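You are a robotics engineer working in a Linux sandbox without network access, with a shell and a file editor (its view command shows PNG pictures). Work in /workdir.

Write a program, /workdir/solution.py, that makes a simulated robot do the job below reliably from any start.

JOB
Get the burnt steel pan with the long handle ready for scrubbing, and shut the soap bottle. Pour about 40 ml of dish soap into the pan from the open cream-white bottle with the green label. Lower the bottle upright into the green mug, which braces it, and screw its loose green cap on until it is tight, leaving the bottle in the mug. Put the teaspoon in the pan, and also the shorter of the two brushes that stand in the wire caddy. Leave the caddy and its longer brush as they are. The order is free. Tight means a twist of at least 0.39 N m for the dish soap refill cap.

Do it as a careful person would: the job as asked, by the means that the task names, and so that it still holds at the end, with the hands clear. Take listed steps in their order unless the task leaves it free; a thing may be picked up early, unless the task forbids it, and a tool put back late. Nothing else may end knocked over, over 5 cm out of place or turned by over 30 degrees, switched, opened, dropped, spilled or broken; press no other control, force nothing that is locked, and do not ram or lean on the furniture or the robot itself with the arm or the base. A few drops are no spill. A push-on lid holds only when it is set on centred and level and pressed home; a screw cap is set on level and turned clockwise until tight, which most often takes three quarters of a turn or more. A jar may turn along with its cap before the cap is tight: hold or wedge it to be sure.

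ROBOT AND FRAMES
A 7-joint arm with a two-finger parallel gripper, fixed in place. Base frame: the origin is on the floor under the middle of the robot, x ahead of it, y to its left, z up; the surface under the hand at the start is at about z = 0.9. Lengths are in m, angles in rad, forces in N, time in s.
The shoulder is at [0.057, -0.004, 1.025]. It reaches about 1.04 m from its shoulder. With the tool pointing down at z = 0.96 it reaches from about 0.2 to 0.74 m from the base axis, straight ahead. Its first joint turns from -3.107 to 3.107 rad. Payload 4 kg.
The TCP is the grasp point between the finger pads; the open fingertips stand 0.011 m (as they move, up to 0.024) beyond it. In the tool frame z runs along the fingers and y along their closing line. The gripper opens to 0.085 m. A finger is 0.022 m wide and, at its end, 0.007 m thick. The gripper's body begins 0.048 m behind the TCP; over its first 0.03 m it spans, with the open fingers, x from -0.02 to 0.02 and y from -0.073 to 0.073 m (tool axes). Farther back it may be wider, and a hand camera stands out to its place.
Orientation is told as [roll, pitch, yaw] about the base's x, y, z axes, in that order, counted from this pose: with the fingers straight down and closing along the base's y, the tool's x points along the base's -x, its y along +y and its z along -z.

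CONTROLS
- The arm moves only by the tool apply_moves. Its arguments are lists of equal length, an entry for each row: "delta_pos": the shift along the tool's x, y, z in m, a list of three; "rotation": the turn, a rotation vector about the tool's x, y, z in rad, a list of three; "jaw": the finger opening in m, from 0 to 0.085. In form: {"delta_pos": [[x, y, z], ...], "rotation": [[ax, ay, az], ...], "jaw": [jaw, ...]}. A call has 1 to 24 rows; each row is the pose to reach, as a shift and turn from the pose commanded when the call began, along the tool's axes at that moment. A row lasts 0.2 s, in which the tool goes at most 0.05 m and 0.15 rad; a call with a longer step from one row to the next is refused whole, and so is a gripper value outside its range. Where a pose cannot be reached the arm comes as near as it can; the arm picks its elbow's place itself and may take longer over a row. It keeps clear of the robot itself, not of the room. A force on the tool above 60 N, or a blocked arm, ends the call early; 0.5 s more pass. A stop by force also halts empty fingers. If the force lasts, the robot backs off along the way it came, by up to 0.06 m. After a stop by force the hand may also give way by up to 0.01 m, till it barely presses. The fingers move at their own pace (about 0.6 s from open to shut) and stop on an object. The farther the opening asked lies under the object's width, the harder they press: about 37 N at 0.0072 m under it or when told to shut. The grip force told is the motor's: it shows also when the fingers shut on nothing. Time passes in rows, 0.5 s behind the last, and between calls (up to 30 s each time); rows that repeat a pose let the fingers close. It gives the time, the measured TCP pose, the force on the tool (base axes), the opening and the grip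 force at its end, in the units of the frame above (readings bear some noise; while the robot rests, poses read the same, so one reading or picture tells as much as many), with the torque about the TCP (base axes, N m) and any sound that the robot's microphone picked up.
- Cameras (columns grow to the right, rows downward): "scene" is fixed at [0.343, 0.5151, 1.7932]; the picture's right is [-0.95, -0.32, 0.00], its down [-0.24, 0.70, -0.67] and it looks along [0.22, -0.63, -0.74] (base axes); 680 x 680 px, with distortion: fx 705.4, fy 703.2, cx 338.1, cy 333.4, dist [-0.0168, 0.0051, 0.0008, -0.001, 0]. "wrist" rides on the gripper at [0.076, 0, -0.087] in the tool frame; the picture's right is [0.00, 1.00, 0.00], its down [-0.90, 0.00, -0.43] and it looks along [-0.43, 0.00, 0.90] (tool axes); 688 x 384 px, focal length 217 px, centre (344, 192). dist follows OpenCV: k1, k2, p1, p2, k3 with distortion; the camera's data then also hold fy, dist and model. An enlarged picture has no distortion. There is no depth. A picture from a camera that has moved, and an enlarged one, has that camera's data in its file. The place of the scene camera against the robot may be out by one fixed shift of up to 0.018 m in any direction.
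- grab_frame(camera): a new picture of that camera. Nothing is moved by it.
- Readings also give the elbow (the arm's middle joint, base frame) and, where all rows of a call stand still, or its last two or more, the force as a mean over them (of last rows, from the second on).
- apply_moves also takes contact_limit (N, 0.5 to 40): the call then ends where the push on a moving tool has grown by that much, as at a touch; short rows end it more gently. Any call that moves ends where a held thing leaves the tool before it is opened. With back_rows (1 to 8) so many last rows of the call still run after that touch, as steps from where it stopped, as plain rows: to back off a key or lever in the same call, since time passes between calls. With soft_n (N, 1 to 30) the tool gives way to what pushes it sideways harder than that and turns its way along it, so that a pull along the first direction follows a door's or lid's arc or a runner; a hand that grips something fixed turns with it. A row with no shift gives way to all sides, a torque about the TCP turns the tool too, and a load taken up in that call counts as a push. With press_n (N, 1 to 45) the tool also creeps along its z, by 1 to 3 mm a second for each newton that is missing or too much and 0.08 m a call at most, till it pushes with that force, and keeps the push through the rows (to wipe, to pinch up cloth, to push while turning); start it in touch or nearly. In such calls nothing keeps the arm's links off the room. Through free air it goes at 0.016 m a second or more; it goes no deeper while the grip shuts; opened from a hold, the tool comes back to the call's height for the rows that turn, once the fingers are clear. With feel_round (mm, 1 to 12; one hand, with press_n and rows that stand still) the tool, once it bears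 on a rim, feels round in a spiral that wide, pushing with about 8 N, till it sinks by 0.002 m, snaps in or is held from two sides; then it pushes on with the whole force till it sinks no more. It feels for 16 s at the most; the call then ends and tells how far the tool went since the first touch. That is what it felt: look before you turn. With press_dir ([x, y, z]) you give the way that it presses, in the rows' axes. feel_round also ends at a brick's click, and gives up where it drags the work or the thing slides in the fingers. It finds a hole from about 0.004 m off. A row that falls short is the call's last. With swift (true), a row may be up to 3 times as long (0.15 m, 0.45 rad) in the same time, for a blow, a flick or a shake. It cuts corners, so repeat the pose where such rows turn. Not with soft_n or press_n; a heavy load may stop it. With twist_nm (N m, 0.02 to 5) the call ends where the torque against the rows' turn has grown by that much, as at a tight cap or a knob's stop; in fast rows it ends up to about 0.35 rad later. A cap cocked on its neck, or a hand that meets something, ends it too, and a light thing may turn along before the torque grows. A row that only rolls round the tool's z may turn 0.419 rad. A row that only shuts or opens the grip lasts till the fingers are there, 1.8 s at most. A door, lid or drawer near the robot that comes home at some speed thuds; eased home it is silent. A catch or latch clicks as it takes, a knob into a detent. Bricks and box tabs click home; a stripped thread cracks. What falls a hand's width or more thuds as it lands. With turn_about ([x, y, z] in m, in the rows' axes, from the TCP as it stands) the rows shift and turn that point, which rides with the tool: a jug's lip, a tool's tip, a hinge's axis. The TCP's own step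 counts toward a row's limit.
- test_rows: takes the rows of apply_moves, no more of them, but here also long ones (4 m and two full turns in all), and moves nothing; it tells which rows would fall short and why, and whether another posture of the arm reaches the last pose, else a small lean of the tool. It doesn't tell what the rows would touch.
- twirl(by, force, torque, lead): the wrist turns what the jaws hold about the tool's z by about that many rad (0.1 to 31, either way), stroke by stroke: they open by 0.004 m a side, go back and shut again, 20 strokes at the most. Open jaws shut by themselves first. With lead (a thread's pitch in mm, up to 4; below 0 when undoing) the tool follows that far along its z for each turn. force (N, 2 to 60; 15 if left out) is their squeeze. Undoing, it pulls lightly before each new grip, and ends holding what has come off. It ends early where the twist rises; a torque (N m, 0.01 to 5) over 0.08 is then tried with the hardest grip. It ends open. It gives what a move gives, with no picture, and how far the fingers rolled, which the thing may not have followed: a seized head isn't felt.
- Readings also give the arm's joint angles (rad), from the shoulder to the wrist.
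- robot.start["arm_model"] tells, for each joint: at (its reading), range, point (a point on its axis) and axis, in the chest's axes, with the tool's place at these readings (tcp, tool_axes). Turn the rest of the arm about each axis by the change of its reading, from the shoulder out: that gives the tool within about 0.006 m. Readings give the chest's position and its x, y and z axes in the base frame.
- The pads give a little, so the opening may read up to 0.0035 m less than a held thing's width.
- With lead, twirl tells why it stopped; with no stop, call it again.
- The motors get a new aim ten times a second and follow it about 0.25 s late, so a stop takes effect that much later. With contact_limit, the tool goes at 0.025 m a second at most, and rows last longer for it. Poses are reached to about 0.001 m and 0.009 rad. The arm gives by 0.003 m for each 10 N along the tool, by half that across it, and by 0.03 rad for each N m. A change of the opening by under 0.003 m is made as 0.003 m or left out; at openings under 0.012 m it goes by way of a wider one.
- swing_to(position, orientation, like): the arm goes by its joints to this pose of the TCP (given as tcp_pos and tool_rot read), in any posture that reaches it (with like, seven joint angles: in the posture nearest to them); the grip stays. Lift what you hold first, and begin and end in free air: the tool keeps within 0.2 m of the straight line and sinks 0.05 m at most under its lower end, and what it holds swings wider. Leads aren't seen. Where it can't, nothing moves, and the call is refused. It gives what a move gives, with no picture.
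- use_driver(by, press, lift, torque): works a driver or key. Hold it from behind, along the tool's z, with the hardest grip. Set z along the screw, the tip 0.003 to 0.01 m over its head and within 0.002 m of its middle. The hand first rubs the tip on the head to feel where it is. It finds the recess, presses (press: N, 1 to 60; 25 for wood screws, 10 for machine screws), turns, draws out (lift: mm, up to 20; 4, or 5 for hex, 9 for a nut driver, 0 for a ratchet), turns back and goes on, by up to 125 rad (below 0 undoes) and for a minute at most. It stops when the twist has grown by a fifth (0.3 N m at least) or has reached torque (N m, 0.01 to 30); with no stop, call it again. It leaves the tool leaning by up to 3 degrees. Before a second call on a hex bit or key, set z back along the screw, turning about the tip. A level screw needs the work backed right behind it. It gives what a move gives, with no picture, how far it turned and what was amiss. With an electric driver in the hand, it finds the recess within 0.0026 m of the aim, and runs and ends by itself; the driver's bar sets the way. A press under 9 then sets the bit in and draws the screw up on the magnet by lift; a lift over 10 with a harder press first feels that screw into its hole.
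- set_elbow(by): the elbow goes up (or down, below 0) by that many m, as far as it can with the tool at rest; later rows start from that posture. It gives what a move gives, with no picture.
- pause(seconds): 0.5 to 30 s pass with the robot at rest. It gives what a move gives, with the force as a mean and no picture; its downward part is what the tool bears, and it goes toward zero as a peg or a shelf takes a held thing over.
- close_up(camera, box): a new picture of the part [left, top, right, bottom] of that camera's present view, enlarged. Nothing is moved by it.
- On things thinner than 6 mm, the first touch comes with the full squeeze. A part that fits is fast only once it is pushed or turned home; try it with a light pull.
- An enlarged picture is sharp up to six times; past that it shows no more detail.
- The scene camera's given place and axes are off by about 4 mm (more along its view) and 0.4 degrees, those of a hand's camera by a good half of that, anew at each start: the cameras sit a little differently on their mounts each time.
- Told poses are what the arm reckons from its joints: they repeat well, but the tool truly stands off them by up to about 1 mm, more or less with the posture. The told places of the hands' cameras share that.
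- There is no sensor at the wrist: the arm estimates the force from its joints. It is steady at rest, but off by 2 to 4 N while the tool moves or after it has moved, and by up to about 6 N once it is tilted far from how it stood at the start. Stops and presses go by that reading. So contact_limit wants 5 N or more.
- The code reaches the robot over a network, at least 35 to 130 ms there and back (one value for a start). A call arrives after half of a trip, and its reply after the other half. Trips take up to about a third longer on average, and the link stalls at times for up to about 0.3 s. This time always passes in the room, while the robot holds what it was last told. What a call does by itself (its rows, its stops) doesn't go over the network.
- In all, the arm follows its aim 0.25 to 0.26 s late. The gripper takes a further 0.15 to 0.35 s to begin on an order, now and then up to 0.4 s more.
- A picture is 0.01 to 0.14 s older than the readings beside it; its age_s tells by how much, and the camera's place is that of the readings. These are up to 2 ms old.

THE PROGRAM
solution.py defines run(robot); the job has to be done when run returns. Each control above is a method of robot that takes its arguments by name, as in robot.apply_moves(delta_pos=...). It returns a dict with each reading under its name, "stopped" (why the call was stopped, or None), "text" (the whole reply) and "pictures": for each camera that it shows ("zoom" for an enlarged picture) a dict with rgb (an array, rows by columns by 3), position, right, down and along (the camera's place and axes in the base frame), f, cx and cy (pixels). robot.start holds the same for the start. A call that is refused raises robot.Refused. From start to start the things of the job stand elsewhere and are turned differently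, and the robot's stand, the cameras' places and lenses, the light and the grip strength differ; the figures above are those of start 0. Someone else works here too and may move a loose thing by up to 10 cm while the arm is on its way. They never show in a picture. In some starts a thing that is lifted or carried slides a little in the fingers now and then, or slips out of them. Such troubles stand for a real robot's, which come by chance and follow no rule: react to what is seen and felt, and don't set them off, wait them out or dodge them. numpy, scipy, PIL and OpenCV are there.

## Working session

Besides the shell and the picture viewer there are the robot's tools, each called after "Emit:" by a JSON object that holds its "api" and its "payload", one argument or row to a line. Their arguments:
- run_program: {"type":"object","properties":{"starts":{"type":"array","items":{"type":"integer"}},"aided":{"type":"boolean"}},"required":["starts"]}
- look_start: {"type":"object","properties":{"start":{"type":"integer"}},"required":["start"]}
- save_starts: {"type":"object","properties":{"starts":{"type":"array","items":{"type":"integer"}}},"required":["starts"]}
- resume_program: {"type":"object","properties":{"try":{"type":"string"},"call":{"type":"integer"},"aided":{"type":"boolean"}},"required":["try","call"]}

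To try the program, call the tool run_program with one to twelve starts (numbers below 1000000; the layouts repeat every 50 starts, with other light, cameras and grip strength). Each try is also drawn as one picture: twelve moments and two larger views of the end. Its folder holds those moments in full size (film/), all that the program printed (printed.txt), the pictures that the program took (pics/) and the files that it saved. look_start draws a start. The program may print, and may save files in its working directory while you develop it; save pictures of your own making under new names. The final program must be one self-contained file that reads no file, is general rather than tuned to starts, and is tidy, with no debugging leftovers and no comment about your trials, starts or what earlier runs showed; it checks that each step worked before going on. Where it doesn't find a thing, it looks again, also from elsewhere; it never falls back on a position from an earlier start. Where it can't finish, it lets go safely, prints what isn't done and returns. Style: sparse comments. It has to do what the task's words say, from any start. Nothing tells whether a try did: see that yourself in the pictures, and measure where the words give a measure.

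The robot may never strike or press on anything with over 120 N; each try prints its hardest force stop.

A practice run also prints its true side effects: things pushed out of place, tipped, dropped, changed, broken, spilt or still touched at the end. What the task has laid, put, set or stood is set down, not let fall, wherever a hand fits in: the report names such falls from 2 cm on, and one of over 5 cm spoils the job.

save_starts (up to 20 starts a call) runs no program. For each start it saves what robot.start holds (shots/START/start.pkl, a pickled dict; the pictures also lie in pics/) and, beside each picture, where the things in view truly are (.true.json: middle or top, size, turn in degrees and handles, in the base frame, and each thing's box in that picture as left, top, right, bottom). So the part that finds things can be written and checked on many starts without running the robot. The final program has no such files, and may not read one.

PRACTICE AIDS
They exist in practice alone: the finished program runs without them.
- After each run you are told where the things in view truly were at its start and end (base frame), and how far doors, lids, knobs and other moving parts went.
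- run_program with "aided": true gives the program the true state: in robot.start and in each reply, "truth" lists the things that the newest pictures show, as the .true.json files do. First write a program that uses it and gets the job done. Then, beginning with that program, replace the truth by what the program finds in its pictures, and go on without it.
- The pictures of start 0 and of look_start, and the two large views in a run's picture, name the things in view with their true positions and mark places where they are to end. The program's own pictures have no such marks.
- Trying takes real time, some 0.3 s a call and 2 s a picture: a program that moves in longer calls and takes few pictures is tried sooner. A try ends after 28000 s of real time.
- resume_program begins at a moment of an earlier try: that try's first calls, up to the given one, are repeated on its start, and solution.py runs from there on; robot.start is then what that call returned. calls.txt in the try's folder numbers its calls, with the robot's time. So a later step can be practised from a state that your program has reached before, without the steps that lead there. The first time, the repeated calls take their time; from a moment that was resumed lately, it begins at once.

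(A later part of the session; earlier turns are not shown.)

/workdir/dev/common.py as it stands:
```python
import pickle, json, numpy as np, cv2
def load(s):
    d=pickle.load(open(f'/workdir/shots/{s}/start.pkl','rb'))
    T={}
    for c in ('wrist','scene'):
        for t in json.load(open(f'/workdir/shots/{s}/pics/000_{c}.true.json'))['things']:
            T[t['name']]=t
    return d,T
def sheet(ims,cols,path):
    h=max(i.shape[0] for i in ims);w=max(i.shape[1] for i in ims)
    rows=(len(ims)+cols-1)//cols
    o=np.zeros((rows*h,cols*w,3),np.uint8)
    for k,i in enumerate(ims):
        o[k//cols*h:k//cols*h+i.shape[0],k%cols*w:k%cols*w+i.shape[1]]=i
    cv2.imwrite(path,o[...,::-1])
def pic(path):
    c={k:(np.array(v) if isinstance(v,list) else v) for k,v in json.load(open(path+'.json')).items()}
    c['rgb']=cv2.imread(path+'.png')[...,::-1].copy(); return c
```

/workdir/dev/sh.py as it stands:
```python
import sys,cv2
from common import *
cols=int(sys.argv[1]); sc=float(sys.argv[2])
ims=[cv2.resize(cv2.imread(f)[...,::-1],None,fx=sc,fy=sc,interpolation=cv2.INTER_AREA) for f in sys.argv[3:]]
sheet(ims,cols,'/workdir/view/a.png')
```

View /workdir/view/a.png

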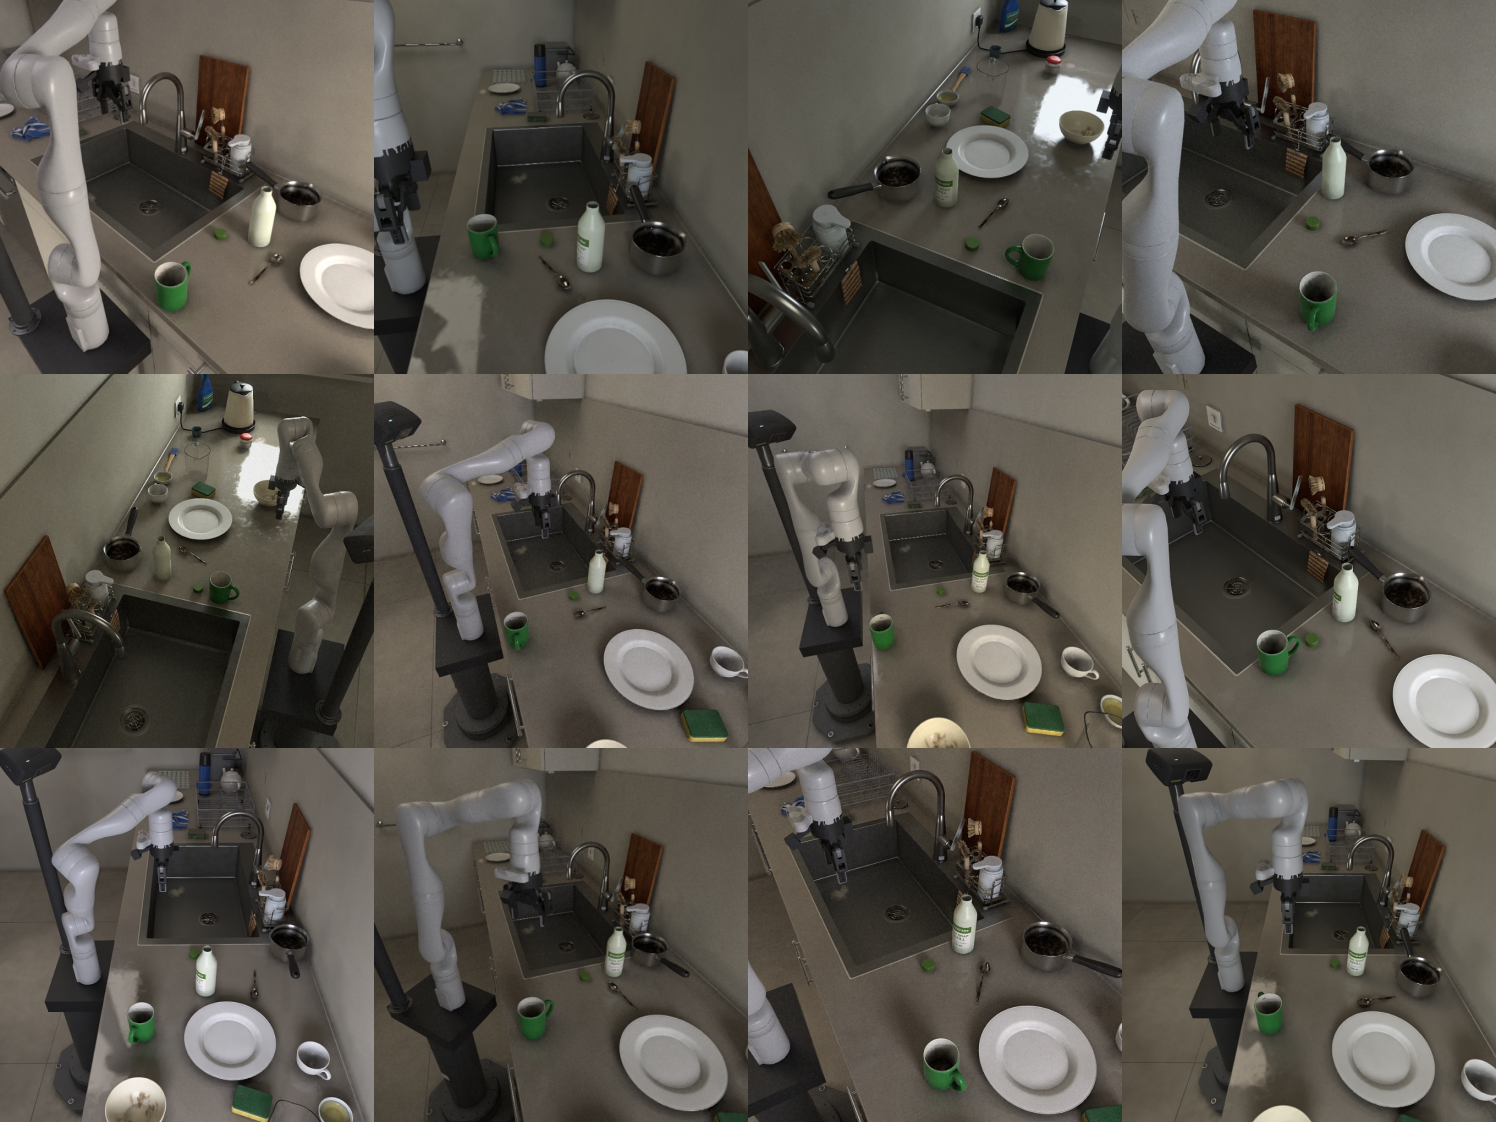

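```bash
cd /workdir/dev; python3 -c "
from common import *
for s in range(50):
    d,T=load(s)
    sc=d['pictures']['scene']
    g=lambda n:np.round(T[n]['centre'][:2],2) if n in T else None
    print(s,np.round(d['tcp_pos'],2),sc['rgb'].shape[:2],int(sc['f']),'br',g('coconut fibre pot brush'),T['coconut fibre pot brush']['yaw'] if 'coconut fibre pot brush' in T else None,'bo',g('dish soap refill bottle'),'mug',g('used mug'),'sp',g('used teaspoon'),'pan',g('burnt milk pan'),T['burnt milk pan']['yaw'],round(d['chest position'][2],2))
"
```

```text
0 [ 0.37 -0.27  1.2 ] (680, 680) 705 br [0.76 0.14] 130.0 bo [ 0.47 -0.23] mug [ 0.29 -0.14] sp [ 0.59 -0.28] pan [ 0.76 -0.18] 90.0 1.02
1 [0.33 0.17 1.26] (680, 680) 622 br [0.76 0.18] 130.0 bo [ 0.55 -0.19] mug [ 0.24 -0.16] sp [ 0.46 -0.28] pan [ 0.76 -0.12] 90.0 1.02
2 [ 0.37 -0.06  1.23] (680, 680) 492 br [0.76 0.18] 130.0 bo [ 0.58 -0.07] mug [ 0.22 -0.41] sp [ 0.51 -0.26] pan [ 0.76 -0.12] 90.0 1.02
3 [ 0.34 -0.17  1.2 ] (680, 680) 544 br [0.76 0.24] 130.0 bo [ 0.63 -0.06] mug [ 0.26 -0.23] sp [ 0.48 -0.11] pan [ 0.84 -0.14] -80.0 1.02
4 [0.43 0.16 1.2 ] (680, 680) 835 br [0.76 0.18] 130.0 bo [ 0.6 -0.1] mug [ 0.29 -0.18] sp [ 0.51 -0.22] pan [ 0.81 -0.15] 70.0 1.02
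5 [ 0.23 -0.3   1.2 ] (680, 680) 625 br [0.76 0.24] 130.0 bo [ 0.58 -0.15] mug [ 0.32 -0.08] sp [ 0.48 -0.17] pan [ 0.76 -0.08] 90.0 1.02
6 [0.43 0.17 1.2 ] (680, 680) 538 br [0.76 0.14] 130.0 bo [ 0.64 -0.3 ] mug [ 0.23 -0.18] sp [ 0.5  -0.27] pan [ 0.76 -0.18] 90.0 1.02
7 [0.38 0.02 1.24] (680, 680) 755 br [0.76 0.18] 130.0 bo [ 0.6  -0.17] mug [ 0.26 -0.12] sp [ 0.54 -0.29] pan [ 0.76 -0.12] 90.0 1.02
8 [ 0.38 -0.    1.2 ] (680, 680) 508 br [0.76 0.14] 130.0 bo [ 0.63 -0.22] mug [ 0.23 -0.3 ] sp [ 0.48 -0.28] pan [ 0.76 -0.18] 90.0 1.02
9 [ 0.23 -0.3   1.2 ] (680, 680) 767 br [0.76 0.18] 130.0 bo [ 0.61 -0.23] mug [ 0.33 -0.09] sp [ 0.47 -0.23] pan [ 0.81 -0.15] 60.0 1.02
10 [ 0.38 -0.01  1.2 ] (680, 680) 498 br [0.76 0.18] 130.0 bo [ 0.63 -0.1 ] mug [ 0.25 -0.45] sp [ 0.46 -0.18] pan [ 0.76 -0.12] 90.0 1.02
11 [0.38 0.03 1.2 ] (680, 680) 547 br [0.81 0.24] 130.0 bo [ 0.62 -0.02] mug [ 0.29 -0.04] sp [ 0.66 -0.16] pan [ 0.81 -0.08] 90.0 1.02
12 [0.35 0.14 1.25] (680, 680) 590 br [0.81 0.18] 130.0 bo [ 0.64 -0.19] mug [ 0.31 -0.43] sp [ 0.52 -0.23] pan [ 0.82 -0.16] 112.0 1.02
13 [0.37 0.04 1.2 ] (680, 680) 713 br [0.76 0.18] 130.0 bo [ 0.63 -0.08] mug [ 0.25 -0.25] sp [ 0.51 -0.24] pan [ 0.76 -0.12] 90.0 1.02
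14 [ 0.34 -0.16  1.2 ] (680, 680) 774 br [0.81 0.18] 130.0 bo [ 0.6  -0.11] mug [ 0.3  -0.36] sp [ 0.6 -0.2] pan [ 0.86 -0.16] 69.0 1.02
15 [0.38 0.01 1.2 ] (680, 680) 900 br [0.81 0.18] 130.0 bo [ 0.63 -0.12] mug [ 0.38 -0.16] sp [ 0.56 -0.22] pan [ 0.81 -0.12] 90.0 1.02
16 [0.36 0.09 1.2 ] (680, 680) 509 br [0.76 0.24] 130.0 bo [ 0.51 -0.15] mug [ 0.27 -0.21] sp [ 0.6  -0.08] pan [ 0.76 -0.12] 88.0 1.02
17 [ 0.24 -0.29  1.2 ] (680, 680) 900 br [0.76 0.18] 130.0 bo [ 0.63 -0.14] mug [ 0.38 -0.09] sp [ 0.55 -0.26] pan [ 0.81 -0.24] -83.0 1.02
18 [ 0.23 -0.3   1.2 ] (680, 680) 526 br [0.76 0.18] 130.0 bo [ 0.59 -0.16] mug [ 0.27 -0.11] sp [ 0.5  -0.26] pan [ 0.76 -0.12] 90.0 1.02
19 [0.37 0.08 1.2 ] (680, 680) 900 br [0.76 0.24] 130.0 bo [ 0.78 -0.04] mug [ 0.34 -0.25] sp [ 0.52 -0.18] pan [ 0.82 -0.25] -92.0 1.02
20 [ 0.28 -0.26  1.2 ] (680, 680) 539 br [0.76 0.24] 130.0 bo [ 0.55 -0.13] mug [ 0.37 -0.1 ] sp [ 0.42 -0.25] pan [ 0.76 -0.08] 90.0 1.02
21 [ 0.38 -0.02  1.2 ] (680, 680) 482 br [0.76 0.18] 130.0 bo [ 0.59 -0.08] mug [ 0.22 -0.24] sp [ 0.51 -0.2 ] pan [ 0.78 -0.16] 109.0 1.02
22 [ 0.34 -0.16  1.2 ] (680, 680) 746 br [0.76 0.24] 130.0 bo [ 0.64 -0.03] mug [ 0.28 -0.05] sp [ 0.56 -0.2 ] pan [ 0.82 -0.1 ] -83.0 1.02
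23 [ 0.38 -0.02  1.2 ] (680, 680) 524 br [0.76 0.14] 130.0 bo [ 0.57 -0.12] mug [ 0.27 -0.23] sp [ 0.6 -0.3] pan [ 0.76 -0.18] 90.0 1.02
24 [0.37 0.03 1.2 ] (680, 680) 788 br [0.76 0.18] 130.0 bo [ 0.58 -0.08] mug [ 0.29 -0.25] sp [ 0.54 -0.22] pan [ 0.76 -0.12] 90.0 1.02
25 [ 0.23 -0.3   1.2 ] (680, 680) 467 br [0.81 0.18] 130.0 bo [ 0.7  -0.11] mug [ 0.27 -0.28] sp [ 0.55 -0.19] pan [ 0.86 -0.27] -88.0 1.02
26 [ 0.37 -0.09  1.24] (680, 680) 611 br [0.76 0.18] 130.0 bo [ 0.59 -0.11] mug [ 0.27 -0.31] sp [ 0.55 -0.25] pan [ 0.76 -0.12] 90.0 1.02
27 [ 0.33 -0.18  1.2 ] (680, 680) 703 br [0.76 0.24] 130.0 bo [ 0.58 -0.02] mug [ 0.25 -0.26] sp [ 0.53 -0.2 ] pan [ 0.76 -0.08] 90.0 1.02
28 [0.37 0.05 1.2 ] (680, 680) 627 br [0.76 0.24] 130.0 bo [ 0.63 -0.1 ] mug [ 0.31 -0.2 ] sp [ 0.61 -0.2 ] pan [ 0.76 -0.08] 90.0 1.02
29 [0.36 0.28 1.2 ] (680, 680) 900 br [0.76 0.24] 130.0 bo [ 0.62 -0.04] mug [ 0.38 -0.04] sp [ 0.62 -0.19] pan [ 0.76 -0.08] 90.0 1.02
30 [ 0.25 -0.29  1.2 ] (680, 680) 511 br [0.76 0.18] 130.0 bo [ 0.58 -0.11] mug [ 0.23 -0.37] sp [ 0.52 -0.23] pan [ 0.76 -0.12] 90.0 1.02
31 [ 0.33 -0.18  1.2 ] (680, 680) 545 br [0.76 0.24] 130.0 bo [ 0.62 -0.04] mug [ 0.36 -0.36] sp [ 0.48 -0.18] pan [ 0.76 -0.08] 90.0 1.02
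32 [0.36 0.09 1.2 ] (680, 680) 745 br [0.81 0.14] 130.0 bo [ 0.67 -0.13] mug [ 0.37 -0.36] sp [ 0.65 -0.26] pan [ 0.88 -0.24] -80.0 1.02
33 [ 0.38 -0.    1.2 ] (680, 680) 714 br [0.76 0.24] 130.0 bo [ 0.51 -0.21] mug [ 0.31 -0.4 ] sp [ 0.68 -0.2 ] pan [ 0.82 -0.1 ] -98.0 1.02
34 [0.41 0.21 1.2 ] (680, 680) 677 br [0.76 0.18] 130.0 bo [ 0.56 -0.14] mug [ 0.32 -0.3 ] sp [ 0.53 -0.26] pan [ 0.76 -0.15] 87.0 1.02
35 [ 0.11 -0.36  1.2 ] (680, 680) 499 br [ 0.67 -0.48] 85.0 bo [ 0.35 -0.56] mug [ 0.01 -0.44] sp [ 0.24 -0.63] pan [ 0.44 -0.7 ] -136.0 1.02
36 [0.36 0.12 1.2 ] (680, 680) 525 br [0.81 0.24] 130.0 bo [ 0.61 -0.06] mug [ 0.37 -0.13] sp [ 0.57 -0.15] pan [ 0.81 -0.08] 90.0 1.02
37 [0.38 0.01 1.2 ] (680, 680) 492 br [0.76 0.24] 130.0 bo [ 0.5  -0.13] mug [ 0.24 -0.11] sp [ 0.48 -0.2 ] pan [ 0.76 -0.15] 170.0 1.02
38 [0.38 0.02 1.2 ] (680, 680) 614 br [0.81 0.18] 130.0 bo [ 0.63 -0.18] mug [ 0.42 -0.32] sp [ 0.56 -0.29] pan [ 0.87 -0.15] 66.0 1.02
39 [ 0.28 -0.25  1.2 ] (680, 680) 745 br [0.81 0.24] 130.0 bo [ 0.64 -0.23] mug [ 0.33 -0.06] sp [ 0.52 -0.18] pan [ 0.88 -0.09] 74.0 1.02
40 [ 0.25 -0.28  1.2 ] (680, 680) 611 br [0.81 0.14] 130.0 bo [ 0.67 -0.22] mug [ 0.36 -0.24] sp [ 0.5  -0.28] pan [ 0.81 -0.18] 90.0 1.02
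41 [0.36 0.11 1.2 ] (680, 680) 709 br [0.81 0.24] 130.0 bo [ 0.66 -0.02] mug [ 0.41 -0.37] sp [ 0.64 -0.17] pan [ 0.87 -0.24] -72.0 1.02
42 [ 0.37 -0.08  1.2 ] (680, 680) 536 br [0.76 0.24] 130.0 bo [ 0.55 -0.07] mug [ 0.35 -0.04] sp [ 0.51 -0.21] pan [ 0.76 -0.08] 90.0 1.02
43 [ 0.36 -0.29  1.2 ] (680, 680) 503 br [0.81 0.18] 130.0 bo [ 0.66 -0.09] mug [ 0.31 -0.2 ] sp [ 0.63 -0.26] pan [ 0.86 -0.3 ] -84.0 1.02
44 [0.39 0.25 1.2 ] (680, 680) 525 br [0.81 0.24] 130.0 bo [ 0.71 -0.06] mug [ 0.27 -0.14] sp [ 0.62 -0.15] pan [ 0.86 -0.11] -78.0 1.02
45 [ 0.36 -0.1   1.2 ] (680, 680) 543 br [0.76 0.14] 130.0 bo [ 0.61 -0.24] mug [ 0.3 -0.4] sp [ 0.51 -0.34] pan [ 0.76 -0.18] 90.0 1.02
46 [ 0.27 -0.26  1.2 ] (680, 680) 650 br [0.76 0.18] 130.0 bo [ 0.59 -0.21] mug [ 0.28 -0.33] sp [ 0.62 -0.13] pan [ 0.8  -0.14] 96.0 1.02
47 [ 0.32 -0.19  1.2 ] (680, 680) 494 br [0.76 0.24] 130.0 bo [ 0.56 -0.08] mug [ 0.25 -0.3 ] sp [ 0.61 -0.22] pan [ 0.76 -0.08] 90.0 1.02
48 [0.43 0.17 1.2 ] (680, 680) 586 br [0.81 0.24] 130.0 bo [ 0.57 -0.13] mug [ 0.32 -0.09] sp [ 0.56 -0.24] pan [ 0.81 -0.08] 90.0 1.02
49 [ 0.34 -0.17  1.2 ] (680, 680) 552 br [0.76 0.14] 130.0 bo [ 0.56 -0.12] mug [ 0.21 -0.2 ] sp [ 0.47 -0.29] pan [ 0.76 -0.18] 90.0 1.02
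```

```bash
cd /workdir/dev; cat e4.py; echo ------; cat e7.py | head -60; ls ../runs/008_start4/pics ../runs/006_start4/pics | grep -v json | tr '\n' ' '
```

```text
def run(robot):
    a=Arm(robot); a.jaw=0.0
    az=0.1;R=frame(az,0.9,np.pi);h=unit(R[:,2]*[1,1,0]);left=np.cross(UP,h)
    P=np.array([0.788,-0.222,1.045])-0.015*left
    lip=R.T@(np.array([0,0,0.072])+0.0145*left)
    def pose(th):
        Q=Rot.from_rotvec(-h*np.radians(th)).as_matrix()@R
        t=np.radians(th)+1e-6;z=max(1.055,0.985+0.0185*np.sin(t)+min(0.19*np.cos(t),(0.075+0.0185*np.cos(t))/np.tan(t)))
        return np.array([P[0],P[1],z])-Q@lip,Q
    a.go(a.p+[0,0,0.04]);a.go(*pose(0),step=0.02)
    robot.pause(seconds=1)
    w=robot.grab_frame(camera='wrist')['pictures']['wrist']
    zoom(robot,'wrist',w,a.p+[0,0,0.072],0.017)
    last=0
    for th in (55,63,68,72,75,77,79,81,83):
        o=a.rows([pose(t) for t in np.linspace(last,th,int((th-last)/3)+2)[1:]]);last=th
        robot.grab_frame(camera='wrist')
        F=[robot.pause(seconds=0.5) for i in range(6 if th>70 else 1)]
        print(th,np.degrees(np.arccos((a.R@R.T)[2,2])).round(2),o['t'],F[-1]['t'],[f['mean force'][2] for f in F],o['joint angles'])
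    sc=robot.grab_frame(camera='scene')['pictures']['scene']
    zoom(robot,'scene',sc,P,0.15)
    o=a.rows([pose(t) for t in np.linspace(last,0,20)[1:]])
    robot.pause(seconds=1)
    w=robot.grab_frame(camera='wrist')['pictures']['wrist']
    zoom(robot,'wrist',w,a.p+[0,0,0.072],0.017)
------
def run(robot):
    a=Arm(robot)
    def rep(tag,n=None):
        o=a.last;T=truth(o)
        print(tag,o['tcp_pos'],o['force'],o['gripper_width'],o['joint angles'],{k:v for k,v in T.get(n,{}).items() if k not in('name','size')})
    def shot(X,rad):
        c=dict(position=a.p+a.R@[0.076,0,-0.087],right=a.R[:,1],down=a.R@[-0.902,0,-0.4316],along=a.R@[-0.4316,0,0.902],f=217.2,cx=344,cy=192,rgb=np.zeros((384,688)))
        zoom(robot,'wrist',c,X,rad)
    sp='used teaspoon'
    S=np.array([0.508,-0.217,0]);y=np.radians(96);d=np.array([np.cos(y),np.sin(y),0])
    a.go(a.p+[0,0,0.06],jaw=0.085)
    R=frame(y+np.pi,0,np.pi)
    a.swing(S+[0,0,1.2],R,[-0.3,0.3,0,1.1,0,1.7,-1]);rep('sw')
    G=S-0.01*d
    a.go(G+0.04*d+[0,0,1.0],R);shot(S+[0,0,0.905],0.085)
    a.go(G+[0,0,0.96],R,jaw=0.03);a.go(G+[0,0,0.9255],R,step=0.01);a.grip(0);rep('g',sp)
    a.go(G+[0,0,1.08],R,step=0.02);robot.grab_frame(camera='wrist');rep('up',sp)
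    P=np.array([0.788,-0.222,0]);az=-0.3;R=frame(az,0.6,np.pi);h=unit(R[:,2]*[1,1,0]);left=np.cross(UP,h)
    tip=np.array([-0.08,0,0.018])
    goal=P-0.042*h-0.02*left+[0,0,0.905]-R@tip
    a.go(goal+[0,0,0.1],R);a.go(goal+[0,0,0.02],R);rep('over',sp)
    a.go(goal+[0,0,0.003],R,step=0.004,contact_limit=5);robot.grab_frame(camera='wrist');rep('down',sp)
    a.grip(0.022);rep('open',sp);a.go(a.p-0.08*R[:,2]);robot.grab_frame(camera='wrist');rep('out',sp)
    a.go([0.6,-0.1,1.2],R,jaw=0.085)
    b=np.array([0.763,0.185,1.03])
    a.go(b+[-0.1,0,0.16],frame(0,0.7,np.pi));shot(b,0.08)
    for az in (0.7,0,-0.35):
        R=frame(az,1.4,np.pi);a.go(b-0.13*R[:,2]-[0,0,0.02 if az<0.5 else -0.02],R);shot(b,0.11);rep('look')
../runs/006_start4/pics: 000_scene.png 000_wrist.png 004_wrist.png 005_zoom.png 007_wrist.png 008_zoom.png 011_wrist.png 012_zoom.png 015_wrist.png 020_wrist.png 021_zoom.png 022_zoom.png  ../runs/008_start4/pics: 024_zoom.png 029_wrist.png 030_zoom.png 033_wrist.png 036_wrist.png 040_wrist.png 043_wrist.png 052_wrist.png 062_wrist.png 071_wrist.png 081_wrist.png 090_wrist.png 098_scene.png 099_zoom.png 103_wrist.png 104_zoom.png 
```

```bash
cd /workdir/dev; cat e2.py; echo ------; cat e8.py; echo -----; cat e6.py; grep -n "def frame" -A4 lib0.py
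```

```text
def run(robot):
    a=Arm(robot)
    T=truth(robot.start); sc=robot.start['pictures']['scene']
    g=lambda n:np.array(T[n]['centre'])
    B=g('dish soap refill bottle');P=g('burnt milk pan');M=g('used mug');S=g('used teaspoon');C=g('dish soap refill cap')
    y=np.radians(T['burnt milk pan']['yaw']);P=P-0.075*np.array([np.cos(y),np.sin(y),0])
    zoom(robot,'scene',sc,B,0.11);zoom(robot,'scene',sc,P,0.13);zoom(robot,'scene',sc,(S+C)/2,0.11)
    def look(X,az,el,dist,rad):
        R=frame(az,el-0.445)
        al=R@np.array([-0.43,0,0.903])
        o=a.go(X-al*dist-R@np.array([0.076,0,-0.087]),R); print(o['tcp_pos'],o['joint angles'])
        w=robot.grab_frame(camera='wrist')['pictures']['wrist']
        zoom(robot,'wrist',w,X,rad)
    a.swing([0.4,-0.1,1.25],frame(0,0),[-0.3,0.2,0,1.1,0,1.8,-2.6]);print(a.q)
    look(M+[0,0,0.04],-0.5,0.1,0.25,0.07)
    look(B+[0,0,0.095],-0.2,0.0,0.16,0.04)
    look(S,-0.4,0.1,0.33,0.09)
    look(P,-0.3,0.5,0.32,0.1)
    p=np.array([0.6,-0.3,1.2]);R=frame(-0.4,1.05)
    a.go(p,R)
    for i in range(5):
        a.go(p+[0.02*i,0,0.03],frame(-0.4,1.05,0.3*i))
        a.go(p-[0,0,0.04],R);a.go(p,R)
        o=robot.pause(seconds=2.0);print(o['mean force'],o['torque'],o['joint angles'])
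    for i in range(8):
        a.go(p,frame(-0.4,1.05,0.05*i+0.05))
        o=robot.pause(seconds=2.0);print('roll',o['mean force'],o['torque'],o['joint angles'])
    for i in range(6):
        o=robot.pause(seconds=5.0);print(o['mean force'],o['torque'])
------
def run(robot):
    a=Arm(robot)
    def rep(tag,*ns):
        o=a.last;T=truth(o)
        print(tag,o['tcp_pos'],o['force'],o['gripper_width'],[[v for k,v in T.get(n,{}).items() if k not in('name','size','handles','foot_top_z')] for n in ns])
    def shot(): a.last['truth']=robot.grab_frame(camera='wrist')['truth']
    N='coconut fibre pot brush','wooden dish brush','wire sink caddy'
    H=np.array([0.773,0.1793,1.0]);R=frame(0,1.5,np.pi-0.075);G=H-0.007*R[:,2];print(R[:,0])
    a.go(G-0.08*R[:,2],R,jaw=0.045);shot();rep('pre',*N);a.go(G,R,step=0.015);a.go(G,R);rep('at',*N);a.grip(0.024);a.grip(0);rep('g',*N)
    for k in range(1,9):
        a.go(G+np.array([-0.02,0.075,1])*0.009*k,R,step=0.004);rep('up',*N)
    a.go(G+[-0.1,0,0.1],R,step=0.02);rep('out',*N)
-----
def run(robot):
    a=Arm(robot); a.jaw=0.0
    def rep():
        T=truth(a.last);b,m,c=[T[n] for n in ('dish soap refill bottle','used mug','dish soap refill cap')];o=a.last
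        print(o['t'],o['tcp_pos'],round(np.degrees(o['tool_rot'][2])),o['force'],o['torque'][2],o['gripper_width'],'b',b['yaw'],'m',m['yaw'],'c',c['yaw'],'rel',(c['yaw']-b['yaw'])%360,o.get('sound',''))
    robot.grab_frame(camera='scene')
    a.grip(0.055);a.go([0.286,-0.191,1.135]);a.grip(0.024);rep()
    a.go([0.286,-0.191,1.12],step=0.002,contact_limit=6);rep()
    for N,n in ((45,13),):
        a.rows([(a.p,a.R)]*8,press_n=N);rep()
        for i in range(n):
            o=a.rows([(a.p,a.R@Rot.from_rotvec([0,0,(0.2 if i==0 else 0.035)*k]).as_matrix()) for k in range(1,4)],press_n=N);rep()
    sc=robot.grab_frame(camera='scene')['pictures']['scene']
    zoom(robot,'scene',sc,a.p,0.08)
    for i in range(3): a.take(robot.pause(seconds=0.5));rep()
    a.go(a.p+[0,0,0.03]);rep()
    for i in range(5):
        o=a.rows([(a.p,a.R@Rot.from_rotvec([0,0,0.035*k]).as_matrix()) for k in range(1,4)]);print(o['torque'])
7:def frame(az,tilt,roll=0.):
8-    return Rot.from_euler('z',az).as_matrix()@Rot.from_euler('y',-tilt).as_matrix()@R0@Rot.from_euler('z',roll).as_matrix()
9-class Arm:
10-    def __init__(s,robot):
11-        s.r=robot; s.take(robot.start); s.jaw=0.085 if s.last['finger_force']<1 else 0.
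```

```bash
cd /workdir/dev; python3 sh.py 3 0.7 ../runs/008_start4/pics/{024_zoom,029_wrist,030_zoom,090_wrist,103_wrist,104_zoom}.png ../runs/006_start4/pics/{015_wrist,020_wrist,021_zoom}.png
```

```text
(no output)
```

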